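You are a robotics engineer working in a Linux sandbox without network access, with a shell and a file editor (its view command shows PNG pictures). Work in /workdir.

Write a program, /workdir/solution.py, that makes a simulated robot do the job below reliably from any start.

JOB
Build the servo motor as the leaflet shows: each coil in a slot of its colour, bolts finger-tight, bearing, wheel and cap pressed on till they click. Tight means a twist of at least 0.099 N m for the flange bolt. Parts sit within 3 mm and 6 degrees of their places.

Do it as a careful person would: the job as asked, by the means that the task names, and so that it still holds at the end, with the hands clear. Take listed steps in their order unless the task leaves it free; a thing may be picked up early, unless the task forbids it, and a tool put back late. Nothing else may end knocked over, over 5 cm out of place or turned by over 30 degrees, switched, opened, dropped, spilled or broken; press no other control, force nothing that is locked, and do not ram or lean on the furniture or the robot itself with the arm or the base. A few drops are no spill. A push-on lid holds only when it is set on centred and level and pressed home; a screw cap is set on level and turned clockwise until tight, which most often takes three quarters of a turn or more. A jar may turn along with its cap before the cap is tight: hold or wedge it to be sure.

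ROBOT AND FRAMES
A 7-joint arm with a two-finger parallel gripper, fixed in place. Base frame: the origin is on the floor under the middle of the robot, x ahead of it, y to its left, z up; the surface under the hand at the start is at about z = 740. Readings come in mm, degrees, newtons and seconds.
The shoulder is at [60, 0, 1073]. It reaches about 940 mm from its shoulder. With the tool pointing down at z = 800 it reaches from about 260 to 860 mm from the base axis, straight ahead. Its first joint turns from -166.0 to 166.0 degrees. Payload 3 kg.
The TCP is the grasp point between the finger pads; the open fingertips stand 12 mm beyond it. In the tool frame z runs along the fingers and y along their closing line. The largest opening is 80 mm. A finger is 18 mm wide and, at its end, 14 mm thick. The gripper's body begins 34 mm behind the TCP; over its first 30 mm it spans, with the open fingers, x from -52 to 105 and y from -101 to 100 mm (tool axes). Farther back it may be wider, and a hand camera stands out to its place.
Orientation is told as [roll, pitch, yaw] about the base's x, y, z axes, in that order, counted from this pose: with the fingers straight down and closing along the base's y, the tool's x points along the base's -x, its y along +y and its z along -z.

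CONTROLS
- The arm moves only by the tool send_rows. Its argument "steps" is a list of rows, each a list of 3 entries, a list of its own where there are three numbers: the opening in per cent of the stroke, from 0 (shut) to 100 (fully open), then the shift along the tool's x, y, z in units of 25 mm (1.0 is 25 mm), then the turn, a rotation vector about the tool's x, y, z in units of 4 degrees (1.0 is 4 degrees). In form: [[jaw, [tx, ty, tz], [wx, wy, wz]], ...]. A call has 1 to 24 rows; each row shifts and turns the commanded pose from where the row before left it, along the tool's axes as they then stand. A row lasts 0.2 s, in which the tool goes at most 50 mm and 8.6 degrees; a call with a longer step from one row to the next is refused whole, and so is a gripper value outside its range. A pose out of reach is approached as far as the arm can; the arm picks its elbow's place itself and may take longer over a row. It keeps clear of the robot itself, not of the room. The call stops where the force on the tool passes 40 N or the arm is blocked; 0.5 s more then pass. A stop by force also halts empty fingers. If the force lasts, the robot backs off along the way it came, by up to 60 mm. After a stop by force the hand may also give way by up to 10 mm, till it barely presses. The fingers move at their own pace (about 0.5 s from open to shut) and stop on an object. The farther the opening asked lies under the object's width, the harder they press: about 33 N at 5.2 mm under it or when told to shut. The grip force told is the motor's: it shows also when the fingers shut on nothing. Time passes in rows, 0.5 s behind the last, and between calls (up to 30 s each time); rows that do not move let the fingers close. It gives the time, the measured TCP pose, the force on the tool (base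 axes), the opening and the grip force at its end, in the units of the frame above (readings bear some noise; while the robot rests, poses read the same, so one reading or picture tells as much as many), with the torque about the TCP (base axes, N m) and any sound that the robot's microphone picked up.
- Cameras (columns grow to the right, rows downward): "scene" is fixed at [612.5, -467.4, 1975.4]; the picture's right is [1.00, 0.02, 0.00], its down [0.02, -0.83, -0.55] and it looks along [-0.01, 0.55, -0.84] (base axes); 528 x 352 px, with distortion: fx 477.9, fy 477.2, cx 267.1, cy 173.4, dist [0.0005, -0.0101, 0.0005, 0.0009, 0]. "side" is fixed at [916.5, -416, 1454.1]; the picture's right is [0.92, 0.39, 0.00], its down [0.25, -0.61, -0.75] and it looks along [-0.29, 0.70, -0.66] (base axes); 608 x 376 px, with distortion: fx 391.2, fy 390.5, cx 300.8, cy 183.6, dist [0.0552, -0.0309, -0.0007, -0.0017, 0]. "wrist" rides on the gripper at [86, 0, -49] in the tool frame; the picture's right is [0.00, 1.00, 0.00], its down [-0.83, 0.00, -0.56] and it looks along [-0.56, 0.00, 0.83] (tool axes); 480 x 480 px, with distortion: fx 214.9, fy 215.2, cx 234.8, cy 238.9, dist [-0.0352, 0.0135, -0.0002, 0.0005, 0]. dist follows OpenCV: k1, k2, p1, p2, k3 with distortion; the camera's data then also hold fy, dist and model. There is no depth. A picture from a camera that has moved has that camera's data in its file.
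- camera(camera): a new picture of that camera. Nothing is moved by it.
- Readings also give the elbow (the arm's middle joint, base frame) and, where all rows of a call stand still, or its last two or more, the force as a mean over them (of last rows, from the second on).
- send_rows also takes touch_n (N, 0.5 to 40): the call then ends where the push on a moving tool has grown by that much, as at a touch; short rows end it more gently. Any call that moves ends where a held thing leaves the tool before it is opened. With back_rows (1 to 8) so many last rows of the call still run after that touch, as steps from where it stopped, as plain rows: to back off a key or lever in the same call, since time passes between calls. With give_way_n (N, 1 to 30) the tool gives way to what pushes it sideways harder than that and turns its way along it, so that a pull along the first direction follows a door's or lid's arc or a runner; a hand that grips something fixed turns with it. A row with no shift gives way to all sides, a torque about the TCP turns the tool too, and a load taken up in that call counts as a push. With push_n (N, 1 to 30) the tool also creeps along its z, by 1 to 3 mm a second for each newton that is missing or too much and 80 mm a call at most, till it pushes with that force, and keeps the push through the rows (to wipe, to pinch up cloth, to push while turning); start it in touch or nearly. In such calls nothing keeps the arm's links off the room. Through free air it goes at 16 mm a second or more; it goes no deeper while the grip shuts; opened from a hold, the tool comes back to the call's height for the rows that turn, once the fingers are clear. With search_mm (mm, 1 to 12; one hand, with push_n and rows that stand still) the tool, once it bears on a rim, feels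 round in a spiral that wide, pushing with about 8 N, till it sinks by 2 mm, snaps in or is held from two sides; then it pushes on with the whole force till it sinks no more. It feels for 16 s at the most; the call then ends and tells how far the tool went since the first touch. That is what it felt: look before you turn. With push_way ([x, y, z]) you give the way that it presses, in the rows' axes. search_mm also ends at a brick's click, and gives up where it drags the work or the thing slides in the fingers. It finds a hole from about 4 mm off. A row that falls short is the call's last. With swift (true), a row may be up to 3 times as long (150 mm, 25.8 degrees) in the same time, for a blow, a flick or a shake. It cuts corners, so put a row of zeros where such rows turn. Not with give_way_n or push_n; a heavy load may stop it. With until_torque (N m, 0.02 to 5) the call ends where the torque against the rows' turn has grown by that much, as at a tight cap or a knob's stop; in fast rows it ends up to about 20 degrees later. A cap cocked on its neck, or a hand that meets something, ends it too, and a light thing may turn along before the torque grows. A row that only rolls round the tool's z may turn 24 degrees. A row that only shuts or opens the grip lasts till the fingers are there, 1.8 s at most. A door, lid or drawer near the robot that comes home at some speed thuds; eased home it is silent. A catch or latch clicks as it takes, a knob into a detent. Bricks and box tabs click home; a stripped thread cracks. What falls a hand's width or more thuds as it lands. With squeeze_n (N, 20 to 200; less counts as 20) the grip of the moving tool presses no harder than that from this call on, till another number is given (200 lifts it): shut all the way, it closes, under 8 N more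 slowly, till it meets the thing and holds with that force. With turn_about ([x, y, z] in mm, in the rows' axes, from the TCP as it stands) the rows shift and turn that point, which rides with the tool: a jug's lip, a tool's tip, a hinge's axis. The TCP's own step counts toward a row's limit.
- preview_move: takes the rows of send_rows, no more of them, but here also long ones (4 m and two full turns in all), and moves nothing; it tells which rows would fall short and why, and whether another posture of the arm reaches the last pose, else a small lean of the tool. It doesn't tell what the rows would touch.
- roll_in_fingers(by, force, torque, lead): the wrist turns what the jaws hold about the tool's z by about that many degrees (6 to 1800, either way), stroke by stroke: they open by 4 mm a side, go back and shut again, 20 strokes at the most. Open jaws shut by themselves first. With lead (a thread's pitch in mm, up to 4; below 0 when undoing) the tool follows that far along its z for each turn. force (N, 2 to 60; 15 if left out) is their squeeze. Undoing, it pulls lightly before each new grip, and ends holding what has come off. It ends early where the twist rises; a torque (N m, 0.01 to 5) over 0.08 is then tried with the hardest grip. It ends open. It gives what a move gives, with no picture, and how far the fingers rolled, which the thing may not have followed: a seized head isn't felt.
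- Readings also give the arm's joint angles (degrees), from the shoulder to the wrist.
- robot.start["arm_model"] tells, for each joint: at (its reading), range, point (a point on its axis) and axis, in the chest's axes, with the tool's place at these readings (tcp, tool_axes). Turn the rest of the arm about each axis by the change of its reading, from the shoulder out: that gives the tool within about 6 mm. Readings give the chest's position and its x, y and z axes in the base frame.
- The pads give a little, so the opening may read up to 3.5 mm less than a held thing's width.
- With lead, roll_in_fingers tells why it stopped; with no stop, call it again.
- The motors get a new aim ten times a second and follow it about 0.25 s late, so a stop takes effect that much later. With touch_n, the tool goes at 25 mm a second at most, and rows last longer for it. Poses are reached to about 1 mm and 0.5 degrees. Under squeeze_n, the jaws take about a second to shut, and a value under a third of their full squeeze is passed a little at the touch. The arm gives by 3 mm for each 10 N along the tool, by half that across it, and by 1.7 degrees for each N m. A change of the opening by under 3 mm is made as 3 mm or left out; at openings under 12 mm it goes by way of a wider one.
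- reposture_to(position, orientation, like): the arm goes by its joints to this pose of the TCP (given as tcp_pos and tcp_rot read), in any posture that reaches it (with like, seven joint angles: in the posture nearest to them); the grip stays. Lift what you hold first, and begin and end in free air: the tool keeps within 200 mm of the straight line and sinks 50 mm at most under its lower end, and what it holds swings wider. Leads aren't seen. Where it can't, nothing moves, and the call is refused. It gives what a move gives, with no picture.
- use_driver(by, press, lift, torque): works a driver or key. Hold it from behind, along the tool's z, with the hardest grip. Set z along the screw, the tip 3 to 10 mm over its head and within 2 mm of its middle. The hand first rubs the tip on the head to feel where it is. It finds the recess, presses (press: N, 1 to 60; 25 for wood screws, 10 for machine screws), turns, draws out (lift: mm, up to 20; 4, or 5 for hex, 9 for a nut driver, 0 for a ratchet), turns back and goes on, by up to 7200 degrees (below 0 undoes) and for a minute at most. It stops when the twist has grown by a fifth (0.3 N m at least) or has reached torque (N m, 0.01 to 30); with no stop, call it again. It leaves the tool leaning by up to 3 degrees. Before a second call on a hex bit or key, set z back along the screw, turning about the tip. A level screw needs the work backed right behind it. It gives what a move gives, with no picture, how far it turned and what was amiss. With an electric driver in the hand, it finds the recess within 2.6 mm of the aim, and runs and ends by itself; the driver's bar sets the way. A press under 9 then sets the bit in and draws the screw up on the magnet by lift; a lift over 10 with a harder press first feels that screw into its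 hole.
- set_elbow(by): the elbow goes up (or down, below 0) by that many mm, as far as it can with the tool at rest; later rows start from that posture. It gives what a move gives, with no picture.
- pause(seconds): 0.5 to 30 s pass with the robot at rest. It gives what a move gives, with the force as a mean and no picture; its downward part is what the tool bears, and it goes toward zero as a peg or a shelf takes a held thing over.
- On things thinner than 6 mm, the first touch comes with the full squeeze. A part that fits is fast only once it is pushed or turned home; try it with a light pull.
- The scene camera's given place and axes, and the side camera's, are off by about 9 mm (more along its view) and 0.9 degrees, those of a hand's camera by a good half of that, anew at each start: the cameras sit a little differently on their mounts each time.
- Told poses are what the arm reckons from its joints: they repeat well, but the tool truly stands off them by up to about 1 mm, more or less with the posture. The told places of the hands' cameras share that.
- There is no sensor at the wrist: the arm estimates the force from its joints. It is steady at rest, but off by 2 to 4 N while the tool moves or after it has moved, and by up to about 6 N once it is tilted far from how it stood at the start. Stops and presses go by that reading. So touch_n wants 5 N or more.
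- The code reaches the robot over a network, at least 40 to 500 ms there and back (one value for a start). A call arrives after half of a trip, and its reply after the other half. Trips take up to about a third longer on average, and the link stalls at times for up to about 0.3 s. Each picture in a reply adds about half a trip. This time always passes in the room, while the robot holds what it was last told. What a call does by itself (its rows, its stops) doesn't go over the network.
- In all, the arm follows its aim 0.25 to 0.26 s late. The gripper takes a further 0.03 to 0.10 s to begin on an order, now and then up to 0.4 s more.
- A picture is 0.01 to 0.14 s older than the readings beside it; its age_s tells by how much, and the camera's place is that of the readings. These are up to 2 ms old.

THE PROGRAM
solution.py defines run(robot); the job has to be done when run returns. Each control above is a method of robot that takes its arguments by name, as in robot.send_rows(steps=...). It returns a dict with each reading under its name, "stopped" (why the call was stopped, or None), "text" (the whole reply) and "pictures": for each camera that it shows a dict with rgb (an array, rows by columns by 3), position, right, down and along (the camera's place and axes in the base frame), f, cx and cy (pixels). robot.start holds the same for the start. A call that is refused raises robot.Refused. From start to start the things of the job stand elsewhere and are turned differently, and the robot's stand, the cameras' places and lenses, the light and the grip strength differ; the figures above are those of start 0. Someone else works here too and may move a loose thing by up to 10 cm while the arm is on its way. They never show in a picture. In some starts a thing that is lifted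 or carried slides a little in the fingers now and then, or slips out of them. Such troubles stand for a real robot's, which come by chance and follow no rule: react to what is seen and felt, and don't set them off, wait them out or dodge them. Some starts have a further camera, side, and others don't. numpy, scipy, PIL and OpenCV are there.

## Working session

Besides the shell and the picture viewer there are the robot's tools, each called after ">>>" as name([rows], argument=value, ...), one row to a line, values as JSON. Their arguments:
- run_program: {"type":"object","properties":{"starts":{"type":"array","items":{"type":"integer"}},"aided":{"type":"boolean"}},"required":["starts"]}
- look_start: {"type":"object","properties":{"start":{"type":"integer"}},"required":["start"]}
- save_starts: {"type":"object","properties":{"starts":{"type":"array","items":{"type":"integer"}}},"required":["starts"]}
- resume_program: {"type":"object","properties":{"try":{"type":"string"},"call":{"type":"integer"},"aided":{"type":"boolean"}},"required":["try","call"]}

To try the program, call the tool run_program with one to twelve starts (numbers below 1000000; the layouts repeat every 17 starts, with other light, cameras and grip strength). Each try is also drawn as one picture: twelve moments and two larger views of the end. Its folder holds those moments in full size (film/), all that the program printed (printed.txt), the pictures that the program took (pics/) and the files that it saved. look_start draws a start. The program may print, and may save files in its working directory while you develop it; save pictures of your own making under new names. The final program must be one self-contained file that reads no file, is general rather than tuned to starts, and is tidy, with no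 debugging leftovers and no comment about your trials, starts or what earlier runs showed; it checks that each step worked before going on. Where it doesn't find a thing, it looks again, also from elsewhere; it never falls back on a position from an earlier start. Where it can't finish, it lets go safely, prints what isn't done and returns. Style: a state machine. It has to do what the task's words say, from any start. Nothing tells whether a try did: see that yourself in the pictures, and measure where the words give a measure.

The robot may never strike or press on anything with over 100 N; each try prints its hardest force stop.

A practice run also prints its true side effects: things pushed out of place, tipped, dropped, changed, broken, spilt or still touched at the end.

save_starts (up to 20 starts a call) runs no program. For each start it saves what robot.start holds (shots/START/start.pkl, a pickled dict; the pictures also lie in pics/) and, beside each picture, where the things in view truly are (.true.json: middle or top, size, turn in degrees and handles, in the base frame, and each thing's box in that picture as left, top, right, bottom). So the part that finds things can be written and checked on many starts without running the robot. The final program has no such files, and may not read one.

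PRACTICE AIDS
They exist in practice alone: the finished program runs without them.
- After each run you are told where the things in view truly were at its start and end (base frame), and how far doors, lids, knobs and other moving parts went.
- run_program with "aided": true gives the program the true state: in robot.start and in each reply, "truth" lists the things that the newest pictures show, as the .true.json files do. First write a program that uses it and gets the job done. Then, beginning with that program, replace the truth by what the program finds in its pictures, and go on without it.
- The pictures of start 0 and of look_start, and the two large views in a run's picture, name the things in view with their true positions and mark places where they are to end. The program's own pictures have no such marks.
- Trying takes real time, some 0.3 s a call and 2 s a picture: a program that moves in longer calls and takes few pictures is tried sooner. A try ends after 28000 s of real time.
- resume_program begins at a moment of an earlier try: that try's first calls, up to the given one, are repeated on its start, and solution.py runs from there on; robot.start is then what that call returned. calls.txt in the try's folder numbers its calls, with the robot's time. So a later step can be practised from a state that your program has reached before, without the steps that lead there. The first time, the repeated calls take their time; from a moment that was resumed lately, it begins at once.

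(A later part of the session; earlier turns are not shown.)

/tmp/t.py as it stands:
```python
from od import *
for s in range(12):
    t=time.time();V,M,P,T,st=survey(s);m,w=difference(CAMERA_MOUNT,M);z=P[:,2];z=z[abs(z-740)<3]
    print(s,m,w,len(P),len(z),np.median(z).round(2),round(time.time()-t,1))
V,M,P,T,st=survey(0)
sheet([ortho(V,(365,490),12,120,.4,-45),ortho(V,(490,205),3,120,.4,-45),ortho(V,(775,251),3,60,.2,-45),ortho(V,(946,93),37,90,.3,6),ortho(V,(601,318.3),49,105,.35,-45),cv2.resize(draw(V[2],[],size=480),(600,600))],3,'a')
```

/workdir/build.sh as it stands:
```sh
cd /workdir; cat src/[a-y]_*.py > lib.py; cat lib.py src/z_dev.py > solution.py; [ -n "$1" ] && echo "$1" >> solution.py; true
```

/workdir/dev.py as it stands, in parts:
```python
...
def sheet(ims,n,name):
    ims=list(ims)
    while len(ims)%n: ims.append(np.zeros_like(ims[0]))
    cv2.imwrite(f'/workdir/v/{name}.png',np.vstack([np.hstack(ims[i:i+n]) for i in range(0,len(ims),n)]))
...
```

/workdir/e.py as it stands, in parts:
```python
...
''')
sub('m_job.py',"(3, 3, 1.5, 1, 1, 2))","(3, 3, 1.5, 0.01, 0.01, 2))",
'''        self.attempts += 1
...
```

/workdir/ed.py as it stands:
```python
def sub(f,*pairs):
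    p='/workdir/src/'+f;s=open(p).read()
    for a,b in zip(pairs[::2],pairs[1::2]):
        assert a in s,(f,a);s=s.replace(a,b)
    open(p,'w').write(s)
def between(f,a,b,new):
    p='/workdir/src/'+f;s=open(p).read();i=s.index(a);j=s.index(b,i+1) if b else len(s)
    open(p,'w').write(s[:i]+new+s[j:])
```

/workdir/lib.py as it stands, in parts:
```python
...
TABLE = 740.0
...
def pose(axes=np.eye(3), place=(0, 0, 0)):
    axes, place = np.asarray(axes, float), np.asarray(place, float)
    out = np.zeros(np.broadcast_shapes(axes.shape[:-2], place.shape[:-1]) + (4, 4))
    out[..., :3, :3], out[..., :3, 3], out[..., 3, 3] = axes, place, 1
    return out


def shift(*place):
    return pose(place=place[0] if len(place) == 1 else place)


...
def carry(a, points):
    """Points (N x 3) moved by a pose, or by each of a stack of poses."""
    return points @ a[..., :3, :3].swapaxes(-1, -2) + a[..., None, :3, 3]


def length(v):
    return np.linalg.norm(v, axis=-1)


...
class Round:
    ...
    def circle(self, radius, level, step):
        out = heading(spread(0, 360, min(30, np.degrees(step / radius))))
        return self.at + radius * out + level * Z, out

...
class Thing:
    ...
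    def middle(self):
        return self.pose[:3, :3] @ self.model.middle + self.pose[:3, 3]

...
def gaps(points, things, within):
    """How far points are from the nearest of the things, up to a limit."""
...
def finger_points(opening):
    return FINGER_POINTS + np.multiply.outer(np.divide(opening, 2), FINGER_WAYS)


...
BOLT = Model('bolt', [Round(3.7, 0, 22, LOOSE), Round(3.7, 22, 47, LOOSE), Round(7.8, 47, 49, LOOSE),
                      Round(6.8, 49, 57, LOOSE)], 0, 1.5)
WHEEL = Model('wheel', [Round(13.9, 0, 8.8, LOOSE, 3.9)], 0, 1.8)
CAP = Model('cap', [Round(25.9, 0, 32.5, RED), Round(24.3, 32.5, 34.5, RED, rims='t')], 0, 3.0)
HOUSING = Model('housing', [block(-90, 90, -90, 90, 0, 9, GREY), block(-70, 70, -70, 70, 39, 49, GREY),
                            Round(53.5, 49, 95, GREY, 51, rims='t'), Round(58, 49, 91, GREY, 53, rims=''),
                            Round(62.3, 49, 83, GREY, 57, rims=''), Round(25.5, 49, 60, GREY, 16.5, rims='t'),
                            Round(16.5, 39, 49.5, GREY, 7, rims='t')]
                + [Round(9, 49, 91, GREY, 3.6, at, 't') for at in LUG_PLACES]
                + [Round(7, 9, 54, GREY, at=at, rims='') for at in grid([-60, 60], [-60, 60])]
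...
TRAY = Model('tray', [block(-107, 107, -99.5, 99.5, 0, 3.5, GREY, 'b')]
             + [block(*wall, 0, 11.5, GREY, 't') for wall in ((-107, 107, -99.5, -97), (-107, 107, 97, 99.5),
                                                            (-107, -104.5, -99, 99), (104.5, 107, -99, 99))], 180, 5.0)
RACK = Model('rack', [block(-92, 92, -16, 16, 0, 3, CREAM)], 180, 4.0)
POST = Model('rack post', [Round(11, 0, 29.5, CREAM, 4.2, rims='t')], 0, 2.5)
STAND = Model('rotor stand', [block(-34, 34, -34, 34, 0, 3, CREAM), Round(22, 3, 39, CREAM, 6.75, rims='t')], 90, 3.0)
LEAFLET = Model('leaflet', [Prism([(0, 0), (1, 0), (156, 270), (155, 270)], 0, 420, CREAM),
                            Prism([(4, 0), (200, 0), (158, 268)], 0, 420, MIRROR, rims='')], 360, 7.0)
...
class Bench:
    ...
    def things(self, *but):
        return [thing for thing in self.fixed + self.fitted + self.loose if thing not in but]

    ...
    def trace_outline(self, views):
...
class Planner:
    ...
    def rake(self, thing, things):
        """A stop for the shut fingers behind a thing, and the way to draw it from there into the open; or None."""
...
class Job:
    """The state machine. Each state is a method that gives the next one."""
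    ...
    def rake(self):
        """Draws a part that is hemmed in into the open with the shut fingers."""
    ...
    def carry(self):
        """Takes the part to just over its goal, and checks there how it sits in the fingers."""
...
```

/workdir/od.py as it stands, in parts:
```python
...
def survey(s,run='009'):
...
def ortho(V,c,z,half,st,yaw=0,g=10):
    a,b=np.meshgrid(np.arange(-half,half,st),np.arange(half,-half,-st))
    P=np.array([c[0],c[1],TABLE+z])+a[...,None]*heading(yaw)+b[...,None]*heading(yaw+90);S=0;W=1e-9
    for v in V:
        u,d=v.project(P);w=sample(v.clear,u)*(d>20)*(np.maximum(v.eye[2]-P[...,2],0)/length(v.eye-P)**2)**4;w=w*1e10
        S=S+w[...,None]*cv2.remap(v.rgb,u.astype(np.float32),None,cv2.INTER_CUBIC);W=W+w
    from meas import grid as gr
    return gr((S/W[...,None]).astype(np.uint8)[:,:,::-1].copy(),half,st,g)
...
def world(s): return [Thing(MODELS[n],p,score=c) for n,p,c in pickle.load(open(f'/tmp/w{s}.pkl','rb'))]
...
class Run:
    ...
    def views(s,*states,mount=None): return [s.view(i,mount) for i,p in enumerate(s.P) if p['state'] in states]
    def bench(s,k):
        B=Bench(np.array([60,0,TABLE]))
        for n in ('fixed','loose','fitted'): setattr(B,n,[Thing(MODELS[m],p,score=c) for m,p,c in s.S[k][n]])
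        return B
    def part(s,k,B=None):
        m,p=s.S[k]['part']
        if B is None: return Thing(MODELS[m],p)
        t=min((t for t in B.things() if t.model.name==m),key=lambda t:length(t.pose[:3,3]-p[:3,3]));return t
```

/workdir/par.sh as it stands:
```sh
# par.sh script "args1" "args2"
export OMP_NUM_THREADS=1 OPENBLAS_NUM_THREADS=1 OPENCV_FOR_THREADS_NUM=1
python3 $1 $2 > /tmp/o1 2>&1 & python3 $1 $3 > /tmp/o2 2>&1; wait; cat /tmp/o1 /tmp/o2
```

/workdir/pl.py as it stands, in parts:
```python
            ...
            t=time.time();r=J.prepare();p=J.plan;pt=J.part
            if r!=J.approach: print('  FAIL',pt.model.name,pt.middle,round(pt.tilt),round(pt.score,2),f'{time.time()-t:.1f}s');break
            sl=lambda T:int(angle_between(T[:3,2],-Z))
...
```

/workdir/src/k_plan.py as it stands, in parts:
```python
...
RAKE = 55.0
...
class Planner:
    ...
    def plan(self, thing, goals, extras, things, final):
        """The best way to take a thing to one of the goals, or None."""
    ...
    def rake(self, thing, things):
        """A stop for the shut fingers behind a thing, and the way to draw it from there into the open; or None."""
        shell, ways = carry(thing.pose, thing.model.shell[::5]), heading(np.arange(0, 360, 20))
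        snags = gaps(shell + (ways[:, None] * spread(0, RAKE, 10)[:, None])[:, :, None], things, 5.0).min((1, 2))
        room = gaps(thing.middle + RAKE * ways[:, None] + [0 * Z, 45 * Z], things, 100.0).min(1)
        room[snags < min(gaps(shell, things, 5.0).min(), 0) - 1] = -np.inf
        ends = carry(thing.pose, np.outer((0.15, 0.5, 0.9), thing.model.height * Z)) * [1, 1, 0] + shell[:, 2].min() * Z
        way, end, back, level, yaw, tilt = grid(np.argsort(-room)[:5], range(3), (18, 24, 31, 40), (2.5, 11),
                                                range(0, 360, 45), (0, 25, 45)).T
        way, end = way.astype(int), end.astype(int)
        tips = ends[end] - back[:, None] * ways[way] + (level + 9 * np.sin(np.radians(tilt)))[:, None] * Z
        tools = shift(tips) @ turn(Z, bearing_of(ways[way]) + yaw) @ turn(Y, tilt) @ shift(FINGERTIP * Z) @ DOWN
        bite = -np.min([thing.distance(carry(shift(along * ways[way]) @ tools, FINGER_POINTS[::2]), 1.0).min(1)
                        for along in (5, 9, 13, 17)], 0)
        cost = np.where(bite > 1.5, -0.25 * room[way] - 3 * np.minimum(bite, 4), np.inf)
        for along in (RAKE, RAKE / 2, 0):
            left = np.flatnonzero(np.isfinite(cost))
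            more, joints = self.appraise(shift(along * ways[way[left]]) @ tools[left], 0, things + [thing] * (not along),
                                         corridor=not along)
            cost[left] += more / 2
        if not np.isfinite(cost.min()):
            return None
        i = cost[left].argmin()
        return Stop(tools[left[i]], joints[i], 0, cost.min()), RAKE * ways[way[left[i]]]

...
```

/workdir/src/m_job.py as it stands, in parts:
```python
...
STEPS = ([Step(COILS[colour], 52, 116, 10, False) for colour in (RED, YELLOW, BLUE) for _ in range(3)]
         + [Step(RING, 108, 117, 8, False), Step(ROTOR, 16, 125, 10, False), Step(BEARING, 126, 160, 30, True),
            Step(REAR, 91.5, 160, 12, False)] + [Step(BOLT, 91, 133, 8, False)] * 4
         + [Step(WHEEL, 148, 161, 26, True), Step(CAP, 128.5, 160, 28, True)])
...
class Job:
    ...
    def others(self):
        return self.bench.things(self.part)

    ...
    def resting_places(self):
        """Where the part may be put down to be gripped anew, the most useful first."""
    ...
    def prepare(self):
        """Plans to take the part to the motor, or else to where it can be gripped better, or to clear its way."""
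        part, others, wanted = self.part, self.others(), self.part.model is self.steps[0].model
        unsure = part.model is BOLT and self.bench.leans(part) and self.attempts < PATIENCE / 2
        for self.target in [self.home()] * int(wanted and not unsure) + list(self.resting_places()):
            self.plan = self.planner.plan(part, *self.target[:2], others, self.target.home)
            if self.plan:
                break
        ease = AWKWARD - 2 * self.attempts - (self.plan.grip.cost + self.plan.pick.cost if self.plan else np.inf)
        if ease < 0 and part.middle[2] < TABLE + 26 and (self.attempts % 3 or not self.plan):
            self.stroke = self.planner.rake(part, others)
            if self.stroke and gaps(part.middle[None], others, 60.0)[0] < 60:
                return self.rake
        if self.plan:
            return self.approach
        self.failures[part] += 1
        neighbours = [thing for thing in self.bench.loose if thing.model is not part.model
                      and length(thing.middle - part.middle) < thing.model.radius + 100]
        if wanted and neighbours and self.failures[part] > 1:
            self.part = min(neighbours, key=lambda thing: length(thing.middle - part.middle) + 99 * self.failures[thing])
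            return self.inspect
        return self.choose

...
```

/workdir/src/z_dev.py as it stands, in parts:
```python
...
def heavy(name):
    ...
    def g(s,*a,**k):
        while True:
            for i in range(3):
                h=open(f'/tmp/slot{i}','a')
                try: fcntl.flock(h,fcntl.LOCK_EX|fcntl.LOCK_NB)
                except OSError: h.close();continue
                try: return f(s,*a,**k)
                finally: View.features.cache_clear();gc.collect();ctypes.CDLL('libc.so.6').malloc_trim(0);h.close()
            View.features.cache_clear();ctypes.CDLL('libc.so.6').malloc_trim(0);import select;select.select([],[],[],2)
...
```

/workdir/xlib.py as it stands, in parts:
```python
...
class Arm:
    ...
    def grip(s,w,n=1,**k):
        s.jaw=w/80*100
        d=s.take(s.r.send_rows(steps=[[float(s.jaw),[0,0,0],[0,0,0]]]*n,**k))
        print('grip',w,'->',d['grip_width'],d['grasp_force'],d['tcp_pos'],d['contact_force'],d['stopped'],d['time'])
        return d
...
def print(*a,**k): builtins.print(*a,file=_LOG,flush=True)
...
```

```bash
cd /workdir && sed -i "s/print('  FAIL',pt.model.name/print('  FAIL',r.__name__,pt.model.name/" pl.py && cat > q.py <<'E'
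from od import *
class R:
    def __init__(s,st): s.start=st
def test(J,pt,tag):
    t=time.time();s=J.planner.rake(pt,J.bench.things(pt))
    print(tag,pt.model.name,pt.middle,'axis',pt.pose[:3,2],'gap',gaps(pt.middle[None],J.bench.things(pt),60.)[0], s and (s[0].pose[:3,3],s[0].pose[:3,2],s[0].pose[:3,1],round(s[0].cost,1),s[1]),f'{time.time()-t:.1f}s')
    return s
ims=[]
for s,c in ((1,(697,451,746)),(8,(509,403,752))):
    V,M,P,T,st=survey(s);J=Job(R(st));B=J.bench;B.trace_outline(V)
    for t in world(s): (B.fixed if t.model in (HOUSING,LEAFLET,TRAY,RACK,POST,STAND) else B.loose).append(t)
    pt=min(B.loose,key=lambda t:length(t.middle-c));B.loose=[t for t in B.loose if t.model in(BOLT,WHEEL,CAP)]
    r=test(J,pt,s)
    im=ortho(V,pt.middle,5,120,.5,0,20)
    if r:
        for a in (0,1):
            for p in carry(shift(a*r[1])@r[0].pose,finger_points(0)):
                if p[2]<TABLE+25: cv2.circle(im,(int((p[0]-pt.middle[0]+120)*2),int((120-p[1]+pt.middle[1])*2)),1,(255,0,255),-1)
    ims.append(im)
Rn=Run('012_start16');k=[i for i,x in enumerate(Rn.S) if x['name']=='prepare' and x['part'][0]=='bolt' and length(x['part'][1][:2,3]-(486,421))<50][0]
J=Job(R(Rn.start));J.bench=Rn.bench(k);pt=Rn.part(k,J.bench);r=test(J,pt,k)
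im=ortho(Rn.views(0,1),pt.middle,5,120,.5,0,20)
if r:
    for a in (0,1):
        for p in carry(shift(a*r[1])@r[0].pose,finger_points(0)):
            if p[2]<TABLE+25: cv2.circle(im,(int((p[0]-pt.middle[0]+120)*2),int((120-p[1]+pt.middle[1])*2)),1,(255,0,255),-1)
ims.append(im)
sheet(ims,3,'a')
E
timeout 500 python3 q.py
```

```text
1 bolt [696.95 451.38 745.02] axis [ 0.8  -0.59  0.08] gap 59.12812449317911 (array([716.95, 416.74, 753.38]), array([ 0.,  0., -1.]), array([-0.97,  0.26,  0.  ]), np.float64(-17.9), array([-27.5 ,  47.63,   0.  ])) 1.5s
8 blue coil [481.47 481.11 770.65] axis [ 0. -0.  1.] gap 40.30801553763547 None 1.9s
262 bolt [507.46 429.76 746.24] axis [0.91 0.4  0.08] gap 15.325070691517496 (array([513.75, 426.77, 765.78]), array([-0.32, -0.27, -0.91]), array([-0.64,  0.77,  0.  ]), np.float64(-10.2), array([42.13, 35.35,  0.  ])) 0.8s
```

View /workdir/v/a.png

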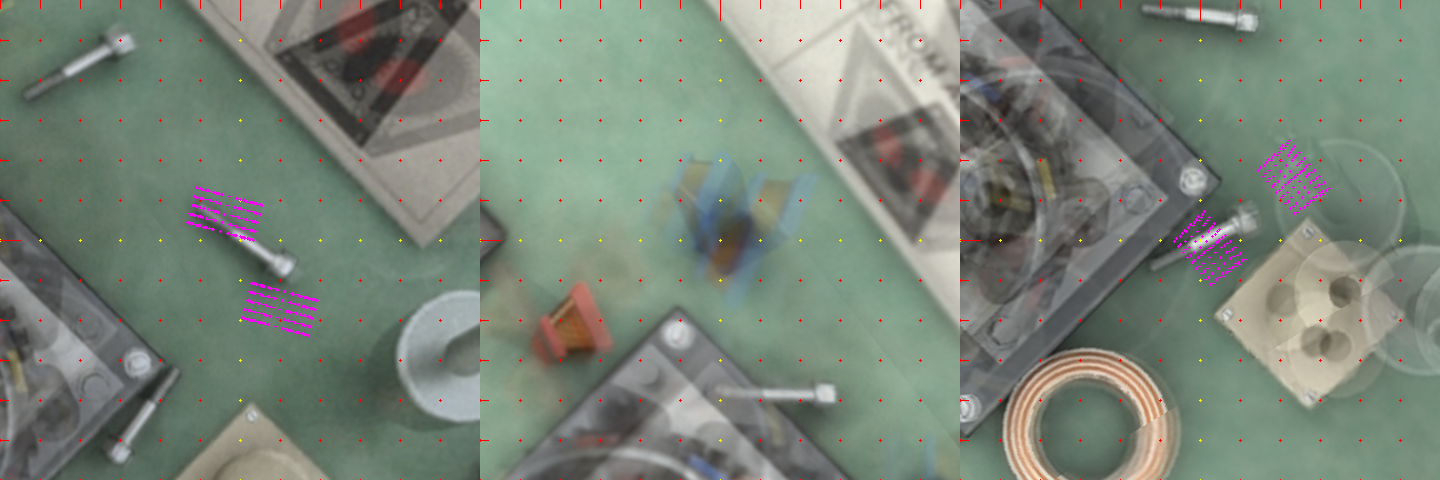

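```bash
cd /workdir && cat t.py; python3 - <<'E'
from od import *
for t in world(8):
    if t.model is BOLT: print(t.middle,t.tilt,t.score)
E
cat src/g_fit.py src/h_search.py
```

```text
from od import *
import lib,resource
for s in map(int,sys.argv[1:]):
    V,M,P,T,st=survey(s);t=time.time();B=Bench(np.array([60,0,TABLE]));M=pickle.load(open(f'/tmp/m{s}.pkl','rb'))
    for v in V: v.mount(M)
    B.find_fixtures(V)
    B.take_stock(V,Counter(x.model for x in STEPS));o='';last=None
    for c in B.loose:
        e,x=terr(c,T);m=c.model
        o+=(f'  {m.name[:4]} ' if m is not last else '|')+f'{c.score:.2f}'[1:]+(f' {c.middle.round()}' if x and length(e)>3 else '')+(f' y{wrap(bearing_of(c.pose[:3,0])-x["yaw"]):.0f} t{c.tilt:.0f}/{x["tilt"]:.0f}' if 'coil' in m.name and x and (abs(wrap(bearing_of(c.pose[:3,0])-x["yaw"]))>4 or abs(c.tilt-x['tilt'])>3) else '');last=m
    print(s,len(B.fixed),len(B.loose),f'{time.time()-t:.0f}s',o)
    pickle.dump([(t.model.name,t.pose,t.score) for t in B.things()],open(f'/tmp/w{s}.pkl','wb'))
[461.32  21.06 745.5 ] 86.43759613401916 0.44190117383149524
[181.84 271.83 745.33] 85.15976063101438 0.41954520365167114
[403.42 211.28 746.11] 85.00902829361434 0.38957288727164374
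[674.75 -47.78 758.9 ] 71.41039044208685 0.31254660019147285


# ------------------------------------------------------------------------------------------------ fitting the models

def visible_contours(thing, view, others):
    points, ways, outs = thing.model.contours(carry(inverse(thing.pose), view.eye[None])[0])
    seen = view.sees(carry(thing.pose, points + 0.3 * outs), [thing, *others])
    return points[seen], ways[seen]


def visible_faces(thing, view, others):
    """Which of a thing's surface points show in a view, and how many pixels each stands for."""
    model = thing.model
    points, normals = carry(thing.pose, model.points), model.normals @ thing.pose[:3, :3].T
    facing = (unit(view.eye - points) * normals).sum(1)
    seen = np.flatnonzero(facing > 0.1)
    seen = seen[view.sees(points[seen] + 0.2 * normals[seen], [thing, *others])]
    return seen, facing[seen] * (1.4 * model.step * view.lens[0, 0] / view.project(points[seen])[1]) ** 2


def contrast_across(view, pixels, across):
    xx, xy, yy = np.moveaxis(sample(view.features()[1], pixels), -1, 0)
    nx, ny = across[..., 0], across[..., 1]
    return np.sqrt(np.maximum((xx - yy) * (nx * nx - ny * ny) + 4 * xy * nx * ny, 0))


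def grope(thing, views, others, doubt, axes=np.eye(3), rounds=5, tries=120):
    """Tries poses at random around a thing's own, ever nearer to the best, for its colours and edges to agree."""
    random, model = np.random.default_rng(0), thing.model
    centre, start, change, width = shift(model.middle), thing.pose, np.zeros(6), np.array(doubt, float)
    for i in range(rounds):
        if i % 3 == 0:
            probes = []
            for view in views:
                (faces, areas), (edges, ways) = visible_faces(thing, view, others), visible_contours(thing, view, others)
                if len(faces) > 4 and len(edges) > 4:
                    faces, some = random.choice(faces, 60, p=areas / areas.sum()), random.choice(len(edges), 90)
                    ends = view.project(carry(thing.pose, np.stack([edges[some], edges[some] + ways[some]])))[0]
                    probes.append((view, np.r_[model.points[faces], edges[some]], model.colours[faces],
                                   unit(ends[1] - ends[0]) @ [[0, 1], [-1, 0]], np.sqrt(areas.sum())))
            if not probes:
                return
        changes = change + width * random.normal(size=(tries, 6)) * (np.arange(tries) > 0)[:, None]
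        poses = nudge(start @ centre, changes[:, :3] @ axes.T, changes[:, 3:] @ axes.T) @ inverse(centre)
        merit = -0.004 * ((changes / doubt) ** 2).sum(1)
        for view, points, colours, across, size in probes:
            pixels = view.project(carry(poses, points))[0]
            column, row = np.clip(pixels[:, :60].round(), 0, np.subtract(view.size, 1)).astype(int).transpose(2, 0, 1)
            agree = view.features()[0][row, column, colours].mean(1) / 255
            agree += ramp(contrast_across(view, pixels[:, 60:], across), 0.1, 0.8).mean(1)
            merit += agree * size / sum(probe[4] for probe in probes)
        best = np.argsort(merit)[::-1][:tries // 12]
        change = np.average(changes[best], 0, np.arange(len(best), 0, -1) ** 2)
        width = 0.25 * width + 0.7 * changes[best].std(0)
        thing.pose = nudge(start @ centre, axes @ change[:3], axes @ change[3:]) @ inverse(centre)


def nearest_edges(view, points, ways, window):
    """For model edges in the room: their normals in the picture, the way in pixels to a like edge, and its contrast."""
    pixels, depth = view.project(points)
    along = view.project(points + ways)[0] - pixels
    across = unit(along) @ [[0, 1], [-1, 0]]
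    step = max(0.5, window / 4)
    offsets = np.arange(-np.ceil(2 * window / step) - 1, np.ceil(2 * window / step) + 2) * step
    contrast = contrast_across(view, pixels[:, None] + offsets[:, None] * across[:, None], across[:, None])
    before, middle, after = contrast[:, :-2], contrast[:, 1:-1], contrast[:, 2:]
    merit = (middle >= before) * (middle > after) * middle / (middle + 0.7) * np.exp(-offsets[1:-1] ** 2 / window ** 2)
    best = np.arange(len(points)), merit.argmax(1)
    bend = np.maximum(2 * middle[best] - before[best] - after[best], 1e-6)
    found = offsets[1:-1][best[1]] + step * np.clip((after[best] - before[best]) / (2 * bend), -0.5, 0.5)
    extent = np.minimum(length(along) * depth / view.lens[0, 0], 1)
    return across, found, ramp(middle[best], 0.12, 0.7) * (merit[best] > 0), extent


def edge_equations(thing, view, contours, window):
    """How edges move in the picture with a shift and a turn of the thing, how far they should, and their weights."""
    points, ways = carry(thing.pose, contours[0]), contours[1] @ thing.pose[:3, :3].T
    across, found, contrast, extent = nearest_edges(view, points, ways, window)
    local = (points - view.eye) @ view.camera[:3, :3]
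    scale = view.lens[0, 0] / local[:, 2:]
    slope = scale * np.c_[across, -(across * local[:, :2]).sum(1) / local[:, 2]] @ view.camera[:3, :3].T
    rows = np.c_[slope, np.radians(np.cross(points - thing.middle, slope))]
    share = np.minimum(thing.model.step * scale[:, 0] * extent / 6, 1)
    return rows, found, share * contrast / (0.4 ** 2 + 0.1 * window ** 2 + found ** 2)


def fit(thing, views, others, doubt, windows=(2, 1.3, 1, 1), axes=np.eye(3), prior=None):
    """Moves a thing till its edges lie on those in the views, and gives how sure its pose is then.

    'doubt' tells how far it may be from the prior pose: in shifts along the given axes and in turns about them.
    """
    frame = np.kron(np.eye(2), axes)
    firmness = frame @ np.diag(1 / np.square(doubt, dtype=float)) @ frame.T
    prior, centre = thing.pose if prior is None else prior, shift(thing.model.middle)
    for i, window in enumerate(windows):
        if i % 2 == 0:
            contours = [visible_contours(thing, view, others) for view in views]
        normal, right = firmness.copy(), firmness @ np.concatenate(difference(thing.pose @ centre, prior @ centre))
        for view, seen in zip(views, contours):
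            if len(seen[0]) > 5:
                rows, found, weights = edge_equations(thing, view, seen, window)
                normal += rows.T @ (weights[:, None] * rows)
                right += rows.T @ (weights * found)
        change = np.linalg.solve(normal, right)
        thing.pose = nudge(thing.pose @ centre, change[:3], change[3:]) @ inverse(centre)
    return np.sqrt(np.diag(frame.T @ inverse(normal) @ frame))


def agreement(thing, view, others):
    """How well a view bears a thing out, in its edges and in its colours, and how many pixels of it show there."""
    model, axes = thing.model, thing.pose[:3, :3]
    (seen, areas), contours = visible_faces(thing, view, others), visible_contours(thing, view, others)
    if len(seen) < 5 or len(contours[0]) < 5:
        return 0.0, 0.0, 0.0
    pixels, depth = view.project(carry(thing.pose, model.points[seen]))
    colours = sample(view.features()[0], pixels)[np.arange(len(pixels)), model.colours[seen]] / 255
    parts = [(colours * areas)[part].sum() / areas[part].sum()
             for part in (model.colours[seen] == colour for colour in set(model.colours[seen]))
             if areas[part].sum() > 0.08 * areas.sum()]
    _, found, contrast, extent = nearest_edges(view, carry(thing.pose, contours[0]), contours[1] @ axes.T, 1.0)
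    edges = np.average(contrast * np.exp(-(found / (0.9 + 40 / depth.mean())) ** 2), weights=extent + 1e-6)
    return edges, np.exp(np.log(np.add(parts, 0.05) / 1.05).mean()), areas.sum()


def rate(thing, views, others):
    """How well the views bear a thing out, from 0 to 1; None where they do not show its place."""
    edges, colours, areas = np.transpose([agreement(thing, view, others) for view in views] or [(0, 0, 0)])
    return np.average(edges * colours, weights=areas) if areas.sum() > 40 else None


def best_views(thing, views, others, count=6):
    """The views that show most of a thing."""
    points = carry(thing.pose, thing.model.shell[::max(1, len(thing.model.shell) // 40)])
    worth = [view.sees(points, others).mean() ** 2 / length(view.eye - thing.middle) for view in views]
    return [views[i] for i in np.argsort(worth)[::-1][:count] if worth[i] > 0.08 * max(worth)]


# ---------------------------------------------------------------------------------------------------------- searching

CELL, LEVEL, LEVELS, EDGE_WAYS = 2.0, 3.0, 37, 6
CHANNELS = MAT + 1 + EDGE_WAYS


class Stack:
    """The views laid over each other on level planes above the bench.

    What truly lies on a plane shows sharp there. Each cell holds its colours and its edges, by direction.
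    """

    def __init__(self, views, things, frame, sides):
        self.frame = frame @ shift(-sides[0] / 2, -sides[1] / 2, 0)
        self.size = int(sides[0] / CELL), int(sides[1] / CELL)
        self.cells = np.zeros((LEVELS, self.size[1], self.size[0], CHANNELS), np.uint8)
        self.filled, self.sources = set(), []
        places = carry(self.frame, grid(spread(0, sides[0], 20), spread(0, sides[1], 20), [0]))
        for view in views:
            if view.covers(places).any():
                rays = view.rays(grid(np.arange(0, view.size[1], 2), np.arange(0, view.size[0], 2))[:, ::-1] + 0.5)
                reach = np.min([thing.cast(view.eye, rays) for thing in things] + [np.full(len(rays), 1e4)], 0)
                floor, weight = (cv2.resize(values.reshape(view.size[1] // 2, -1).astype(np.float32), view.size,
                                            interpolation=cv2.INTER_NEAREST)
                                 for values in (view.eye[2] + reach * rays[:, 2], np.maximum(-rays[:, 2], 0) ** 4))
                for thing in things:
                    for pixel in view.project(carry(thing.pose, visible_contours(thing, view, things)[0]))[0]:
                        cv2.circle(weight, pixel.round().astype(int), 2, 0, -1)
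                weight *= view.clear * (300 / max(view.eye[2] - TABLE, 100)) ** 2
                self.sources.append((view, floor, np.dstack([view.rgb * weight[..., None], weight])))

    def level(self, k):
        if k not in self.filled:
            self.filled.add(k)
            origin, total = self.frame[:3, 3] + k * LEVEL * Z, np.zeros((*self.size[::-1], 4), np.float32)
            for view, floor, image in self.sources:
                if view.eye[2] > origin[2] + 20:
                    warp = view.lens @ view.camera[:3, :3].T @ np.c_[CELL * self.frame[:3, :2], origin - view.eye]
                    shown = cv2.copyTo(image, (floor < origin[2] + 2.5).view(np.uint8))
                    total += cv2.warpPerspective(shown, warp, self.size, flags=cv2.INTER_LINEAR | cv2.WARP_INVERSE_MAP)
            mean, known = total[..., :3] / (total[..., 3:] + 1e-6), total[..., 3:] > 0.01
            xx, xy, yy = cv2.split(cv2.GaussianBlur(slopes(mean, 0.5), (0, 0), 0.6))
            edges = [np.sqrt(np.maximum((yy - xx) * np.cos(2 * a) - 2 * xy * np.sin(2 * a), 0))
                     for a in np.arange(EDGE_WAYS, dtype=np.float32) * np.pi / EDGE_WAYS]
            inside = cv2.erode(known.view(np.uint8), np.ones((5, 5), np.uint8))[..., None]
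            self.cells[k, ..., :MAT + 1] = classify(mean) * known
            self.cells[k, ..., MAT + 1:] = 255 * ramp(np.dstack(edges), 0.1, 0.9) * inside
        return self.cells[k]

    def places(self, mask):
        return carry(self.frame, CELL * np.argwhere(mask)[:, ::-1] @ np.eye(2, 3))

    def share(self, channel, points):
        """How much of a channel shows at points on the bench."""
        return sample(self.level(0)[..., channel], carry(inverse(self.frame), points)[:, :2] / CELL).mean() / 255

    def offsets(self, points, channels):
        steps = np.round(points / [CELL, CELL, LEVEL]).astype(np.int32)
        return ((steps[..., 2] * self.size[1] + steps[..., 1]) * self.size[0] + steps[..., 0]) * CHANNELS + channels

    def search(self, model, ups, seeds):
        """Yields the likeliest poses of a model that rests on one of the seeds with one of its 'ups' pointing up."""
        poses, points, channels = templates(model, ups)
        seeds = carry(inverse(self.frame), seeds)
        for k in np.unique(np.add.outer(np.unique((points[..., 2] / LEVEL).round()), (0, 1, 2, 3))):
            self.level(int(k))
        offsets, starts, flat = self.offsets(points, channels), self.offsets(seeds, 0), self.cells.reshape(-1)

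        def total(ways, spots, columns):
            return sum(flat.take(column[ways] + starts[spots], mode='clip').astype(np.int32) for column in columns)

        def leading(sums, keep):
            return np.argpartition(sums, -keep)[-keep:] if len(sums) > keep else np.arange(len(sums))

        first = [leading(total(way, slice(None), offsets.T[:12]), 200000 // len(poses)) for way in range(len(poses))]
        ways, spots = np.repeat(np.arange(len(poses)), len(first[0])), np.concatenate(first)
        kept = leading(total(ways, spots, offsets.T[:36]), 20000)
        ways, spots = ways[kept], spots[kept]
        sums, out = total(ways, spots, offsets.T), []
        while len(out) < 100 and sums.any():
            i = sums.argmax()
            out.append(Thing(model, self.frame @ shift(seeds[spots[i]]) @ poses[ways[i]]))
            facing = poses[:, :3, 2 if model.period == 0 else 0:3]
            alike = (facing * facing[ways[i]]).sum(1).min(1) > 0.85
            rivals = sum(length(thing.middle - out[-1].middle) < 0.6 * model.radius for thing in out)
            sums[(length(seeds[spots] - seeds[spots[i]]) < 0.5 * model.radius) & (alike[ways] | (rivals >= 5))] = 0
            yield Thing(model, out[-1].pose)


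def upright(up):
    """The least turn that brings a direction to point up."""
    axis = np.cross(up, Z)
    return turn(unit(axis) if length(axis) > 1e-6 else X, angle_between(np.array(up, float), Z))


def resting(model, up):
    """The pose of a model that rests on the ground over the origin with one of its directions pointing up."""
    lean = upright(np.array(up, float))
    return shift(-(lean[:3, :3] @ model.middle) * [1, 1, 0] - Z * carry(lean, model.shell)[:, 2].min()) @ lean


@functools.lru_cache(maxsize=None)
def templates(model, ups):
    """Resting poses of a model over the origin, with points that show from above and the channel that each wants."""
    random, out = np.random.default_rng(0), []
    for up in ups:
        thing = Thing(model, resting(model, up))
        eye, axes = 2000 * Z, thing.pose[:3, :3]

        def showing(points):
            return (thing.cast(eye, unit(points - eye)) > length(points - eye)) & (points[:, 2] < (LEVELS - 4) * LEVEL)

        edges, ways, outs = model.contours(carry(inverse(thing.pose), eye[None])[0])
        edges, ways, faces = carry(thing.pose, edges), ways @ axes.T, carry(thing.pose, model.points)
        sharp = random.choice(np.flatnonzero(showing(edges + 0.3 * outs @ axes.T) & (abs(ways[:, 2]) < 0.8)), 64)
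        plain = random.choice(np.flatnonzero(showing(faces + 0.5 * Z) & (model.normals @ axes[2] > 0.3)), 36)
        beside = np.concatenate([edges[sharp] + side * unit(np.cross(ways[sharp], Z)) for side in (-5, 5)])
        beside = random.choice(beside[np.isinf(thing.cast(eye, unit(beside - eye)))], 24)
        points, order = np.r_[edges[sharp], faces[plain], beside], random.permutation(124)
        period = model.period if abs(up[2]) == 1 else 360
        for yaw in spread(0, period, min(18, np.degrees(4.5 / model.radius))):
            channels = MAT + 1 + np.round((bearing_of(ways[sharp]) + yaw) / 180 * EDGE_WAYS).astype(int) % EDGE_WAYS
            out.append(((turn(Z, yaw) @ thing.pose)[None], carry(turn(Z, yaw), points)[None, order],
                        np.r_[channels, model.colours[plain], [MAT] * 24][None, order]))
    return joined(out)
```

```bash
cd /workdir && timeout 575 sh par.sh t.py "8 0 2 4" "6 1 3 5" 2>&1 | cut -c1-330
```

```text
8 9 19 99s   rear .48  cap .61  busb .61  roto .53  red  .48|.49|.43  yell .50|.46|.41  blue .43|.42|.47  bear .31  whee .75  bolt .44|.42|.38|.29 [498. 402. 755.]
0 9 19 84s   rear .53  cap .69  busb .70  roto .60  red  .52|.50|.48  yell .58|.59|.40 y-2 t15/21  blue .54|.53|.46  bear .47  whee .80  bolt .49|.48|.44|.40 [321. 341. 745.]
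2 9 19 86s   rear .59  cap .73  busb .77  roto .56  red  .59|.58|.51  yell .68|.60|.57  blue .57|.55|.51  bear .70  whee .72  bolt .53|.53|.50|.50 [378. 461. 745.]
4 9 19 86s   rear .59  cap .73  busb .71  roto .40  red  .59|.58|.52  yell .56|.60|.56  blue .55|.54|.50  bear .63  whee .72  bolt .50|.48|.43 [ 423. -364.  745.]|.40
6 9 19 124s   rear .54  cap .61  busb .79  roto .54  red  .59|.53|.51  yell .52|.52  blue .55|.48  yell .38  blue .56  bear .54  whee .69  bolt .48|.45|.44 [422. 570. 744.]|.43
1 9 19 86s   rear .43  cap .64  busb .60  roto .56  red  .47|.44|.43  yell .58|.52|.56  blue .49|.48|.47  bear .69  whee .66  bolt .45|.45|.45 [697. 451. 745.]|.42
3 9 19 90s   rear .50  cap .68  busb .72  roto .56  red  .53|.53|.44  yell .56|.54|.52  blue .51|.45|.49  bear .44  whee .68  bolt .51|.49 [554. 504. 746.]|.48|.39
5 9 19 84s   rear .64  cap .75  busb .70  roto .61  red  .55|.56|.56  yell .62|.62|.57  blue .60|.54|.50  bear .61  whee .77  bolt .54|.50|.49 [ 435. -290.  745.]|.45
```

```bash
cd /workdir && python3 - <<'E'
from ed import *
sub('k_plan.py',"""        room = gaps(thing.middle + RAKE * ways[:, None] + [0 * Z, 45 * Z], things, 100.0).min(1)
        room[snags < min(gaps(shell, things, 5.0).min(), 0) - 1] = -np.inf
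""","""        room = gaps(thing.middle + RAKE * np.r_[ways, [0 * Z]][:, None] + [0 * Z, 45 * Z], things, 100.0).min(1)
        room = np.where(snags < min(gaps(shell, things, 5.0).min(), 0) - 1, -np.inf, room[:-1] - room[-1])
""","cost = np.where(bite > 1.5, -0.25","cost = np.where((bite > 1.5) & (room[way] > 8), -0.25")
sub('m_job.py',"if self.stroke and gaps(part.middle[None], others, 60.0)[0] < 60:","if self.stroke:")
E
sh build.sh; cat > q.py <<'E'
from od import *
class R:
    def __init__(s,st): s.start=st
def test(J,pt,tag):
    t=time.time();s=J.planner.rake(pt,J.bench.things(pt));J.part=pt
    J.steps=[x for x in STEPS if x.model in (BOLT,WHEEL,CAP)]
    p=[J.planner.plan(pt,*T[:2],J.others(),False) for T in J.resting_places()][0]
    print(tag,pt.model.name,pt.middle,'axis',pt.pose[:3,2],'gap',gaps(pt.middle[None],J.bench.things(pt),60.)[0], s and (s[0].pose[:3,3],s[0].pose[:3,2],s[0].pose[:3,1],round(s[0].cost,1),s[1]),f'{time.time()-t:.1f}s',p and (p.grip.width,p.grip.cost,p.pick.cost))
    return s
for s,c in ((1,(697,451,746)),(8,(509,403,752)),(4,(423,-364,745))):
    V,M,P,T,st=survey(s);J=Job(R(st));B=J.bench;B.trace_outline(V)
    for t in world(s): (B.fixed if t.model in (HOUSING,LEAFLET,TRAY,RACK,POST,STAND) else B.loose).append(t)
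    B.loose=[t for t in B.loose if t.model in(BOLT,WHEEL,CAP)]
    for pt in B.loose[:]:
        if pt.model is BOLT and (length(pt.middle-c)<30 or s==4): r=test(J,pt,s)
Rn=Run('012_start16');k=[i for i,x in enumerate(Rn.S) if x['name']=='prepare' and x['part'][0]=='bolt' and length(x['part'][1][:2,3]-(486,421))<50][0]
J=Job(R(Rn.start));J.bench=Rn.bench(k);J.bench.trace_outline(Rn.views(0));pt=Rn.part(k,J.bench);r=test(J,pt,k)
E
timeout 500 python3 q.py
```

```text
1 bolt [696.95 451.38 745.02] axis [ 0.8  -0.59  0.08] gap 59.12812449317911 None 1.8s (8, 7, np.float64(18.80670843991102))
8 bolt [498.38 402.   755.38] axis [-1.   -0.02  0.08] gap 6.459677057487397 (array([518.26, 381.6 , 766.42]), array([-0.35, -0.24, -0.91]), array([-0.57,  0.82,  0.  ]), np.float64(-12.3), array([ 9.55, 54.16,  0.  ])) 2.1s (8, 9, np.float64(18.990866691243234))
4 bolt [ 809.23 -142.53  745.47] axis [-0.93 -0.35  0.08] gap 50.211228337821694 (array([ 792.14, -174.21,  762.32]), array([ 0.,  0., -1.]), array([ 0.17, -0.98,  0.  ]), np.float64(-4.5), array([-9.55, 54.16,  0.  ])) 1.7s (8, 7, np.float64(5.245176460225039))
4 bolt [507.71 -97.74 748.64] axis [0.97 0.23 0.08] gap 5.029822277140397 None 1.2s (15, 14, np.float64(4.7995627818228295))
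4 bolt [ 423.19 -363.86  745.21] axis [0.92 0.37 0.08] gap 60.0 (array([ 475.26, -355.34,  753.57]), array([ 0.,  0., -1.]), array([ 0.71, -0.71,  0.  ]), np.float64(-13.1), array([-55.,   0.,   0.])) 2.9s (8, 1.7777777777777777, np.float64(1.0960958808717622))
4 bolt [ 762.57 -206.23  744.87] axis [0.61 0.79 0.08] gap 22.327433568809056 None 2.0s (8, 7, np.float64(22.574281543187794))
262 bolt [507.46 429.76 746.24] axis [0.91 0.4  0.08] gap 15.325070691517496 (array([513.75, 426.77, 765.78]), array([-0.32, -0.27, -0.91]), array([-0.64,  0.77,  0.  ]), np.float64(-6.4), array([42.13, 35.35,  0.  ])) 1.9s (57, 9.444444444444445, np.float64(21.85925875828609))
```

```bash
cd /workdir && free -m && sed -i 's/for i in range(3):/for i in range(2):/' src/z_dev.py && sh build.sh "PATIENCE=10
def DEV(J): skip(J)"
```

```text
               total        used        free      shared  buff/cache   available
Mem:            3984         327        3386          13         494        3657
Swap:              0           0           0
```

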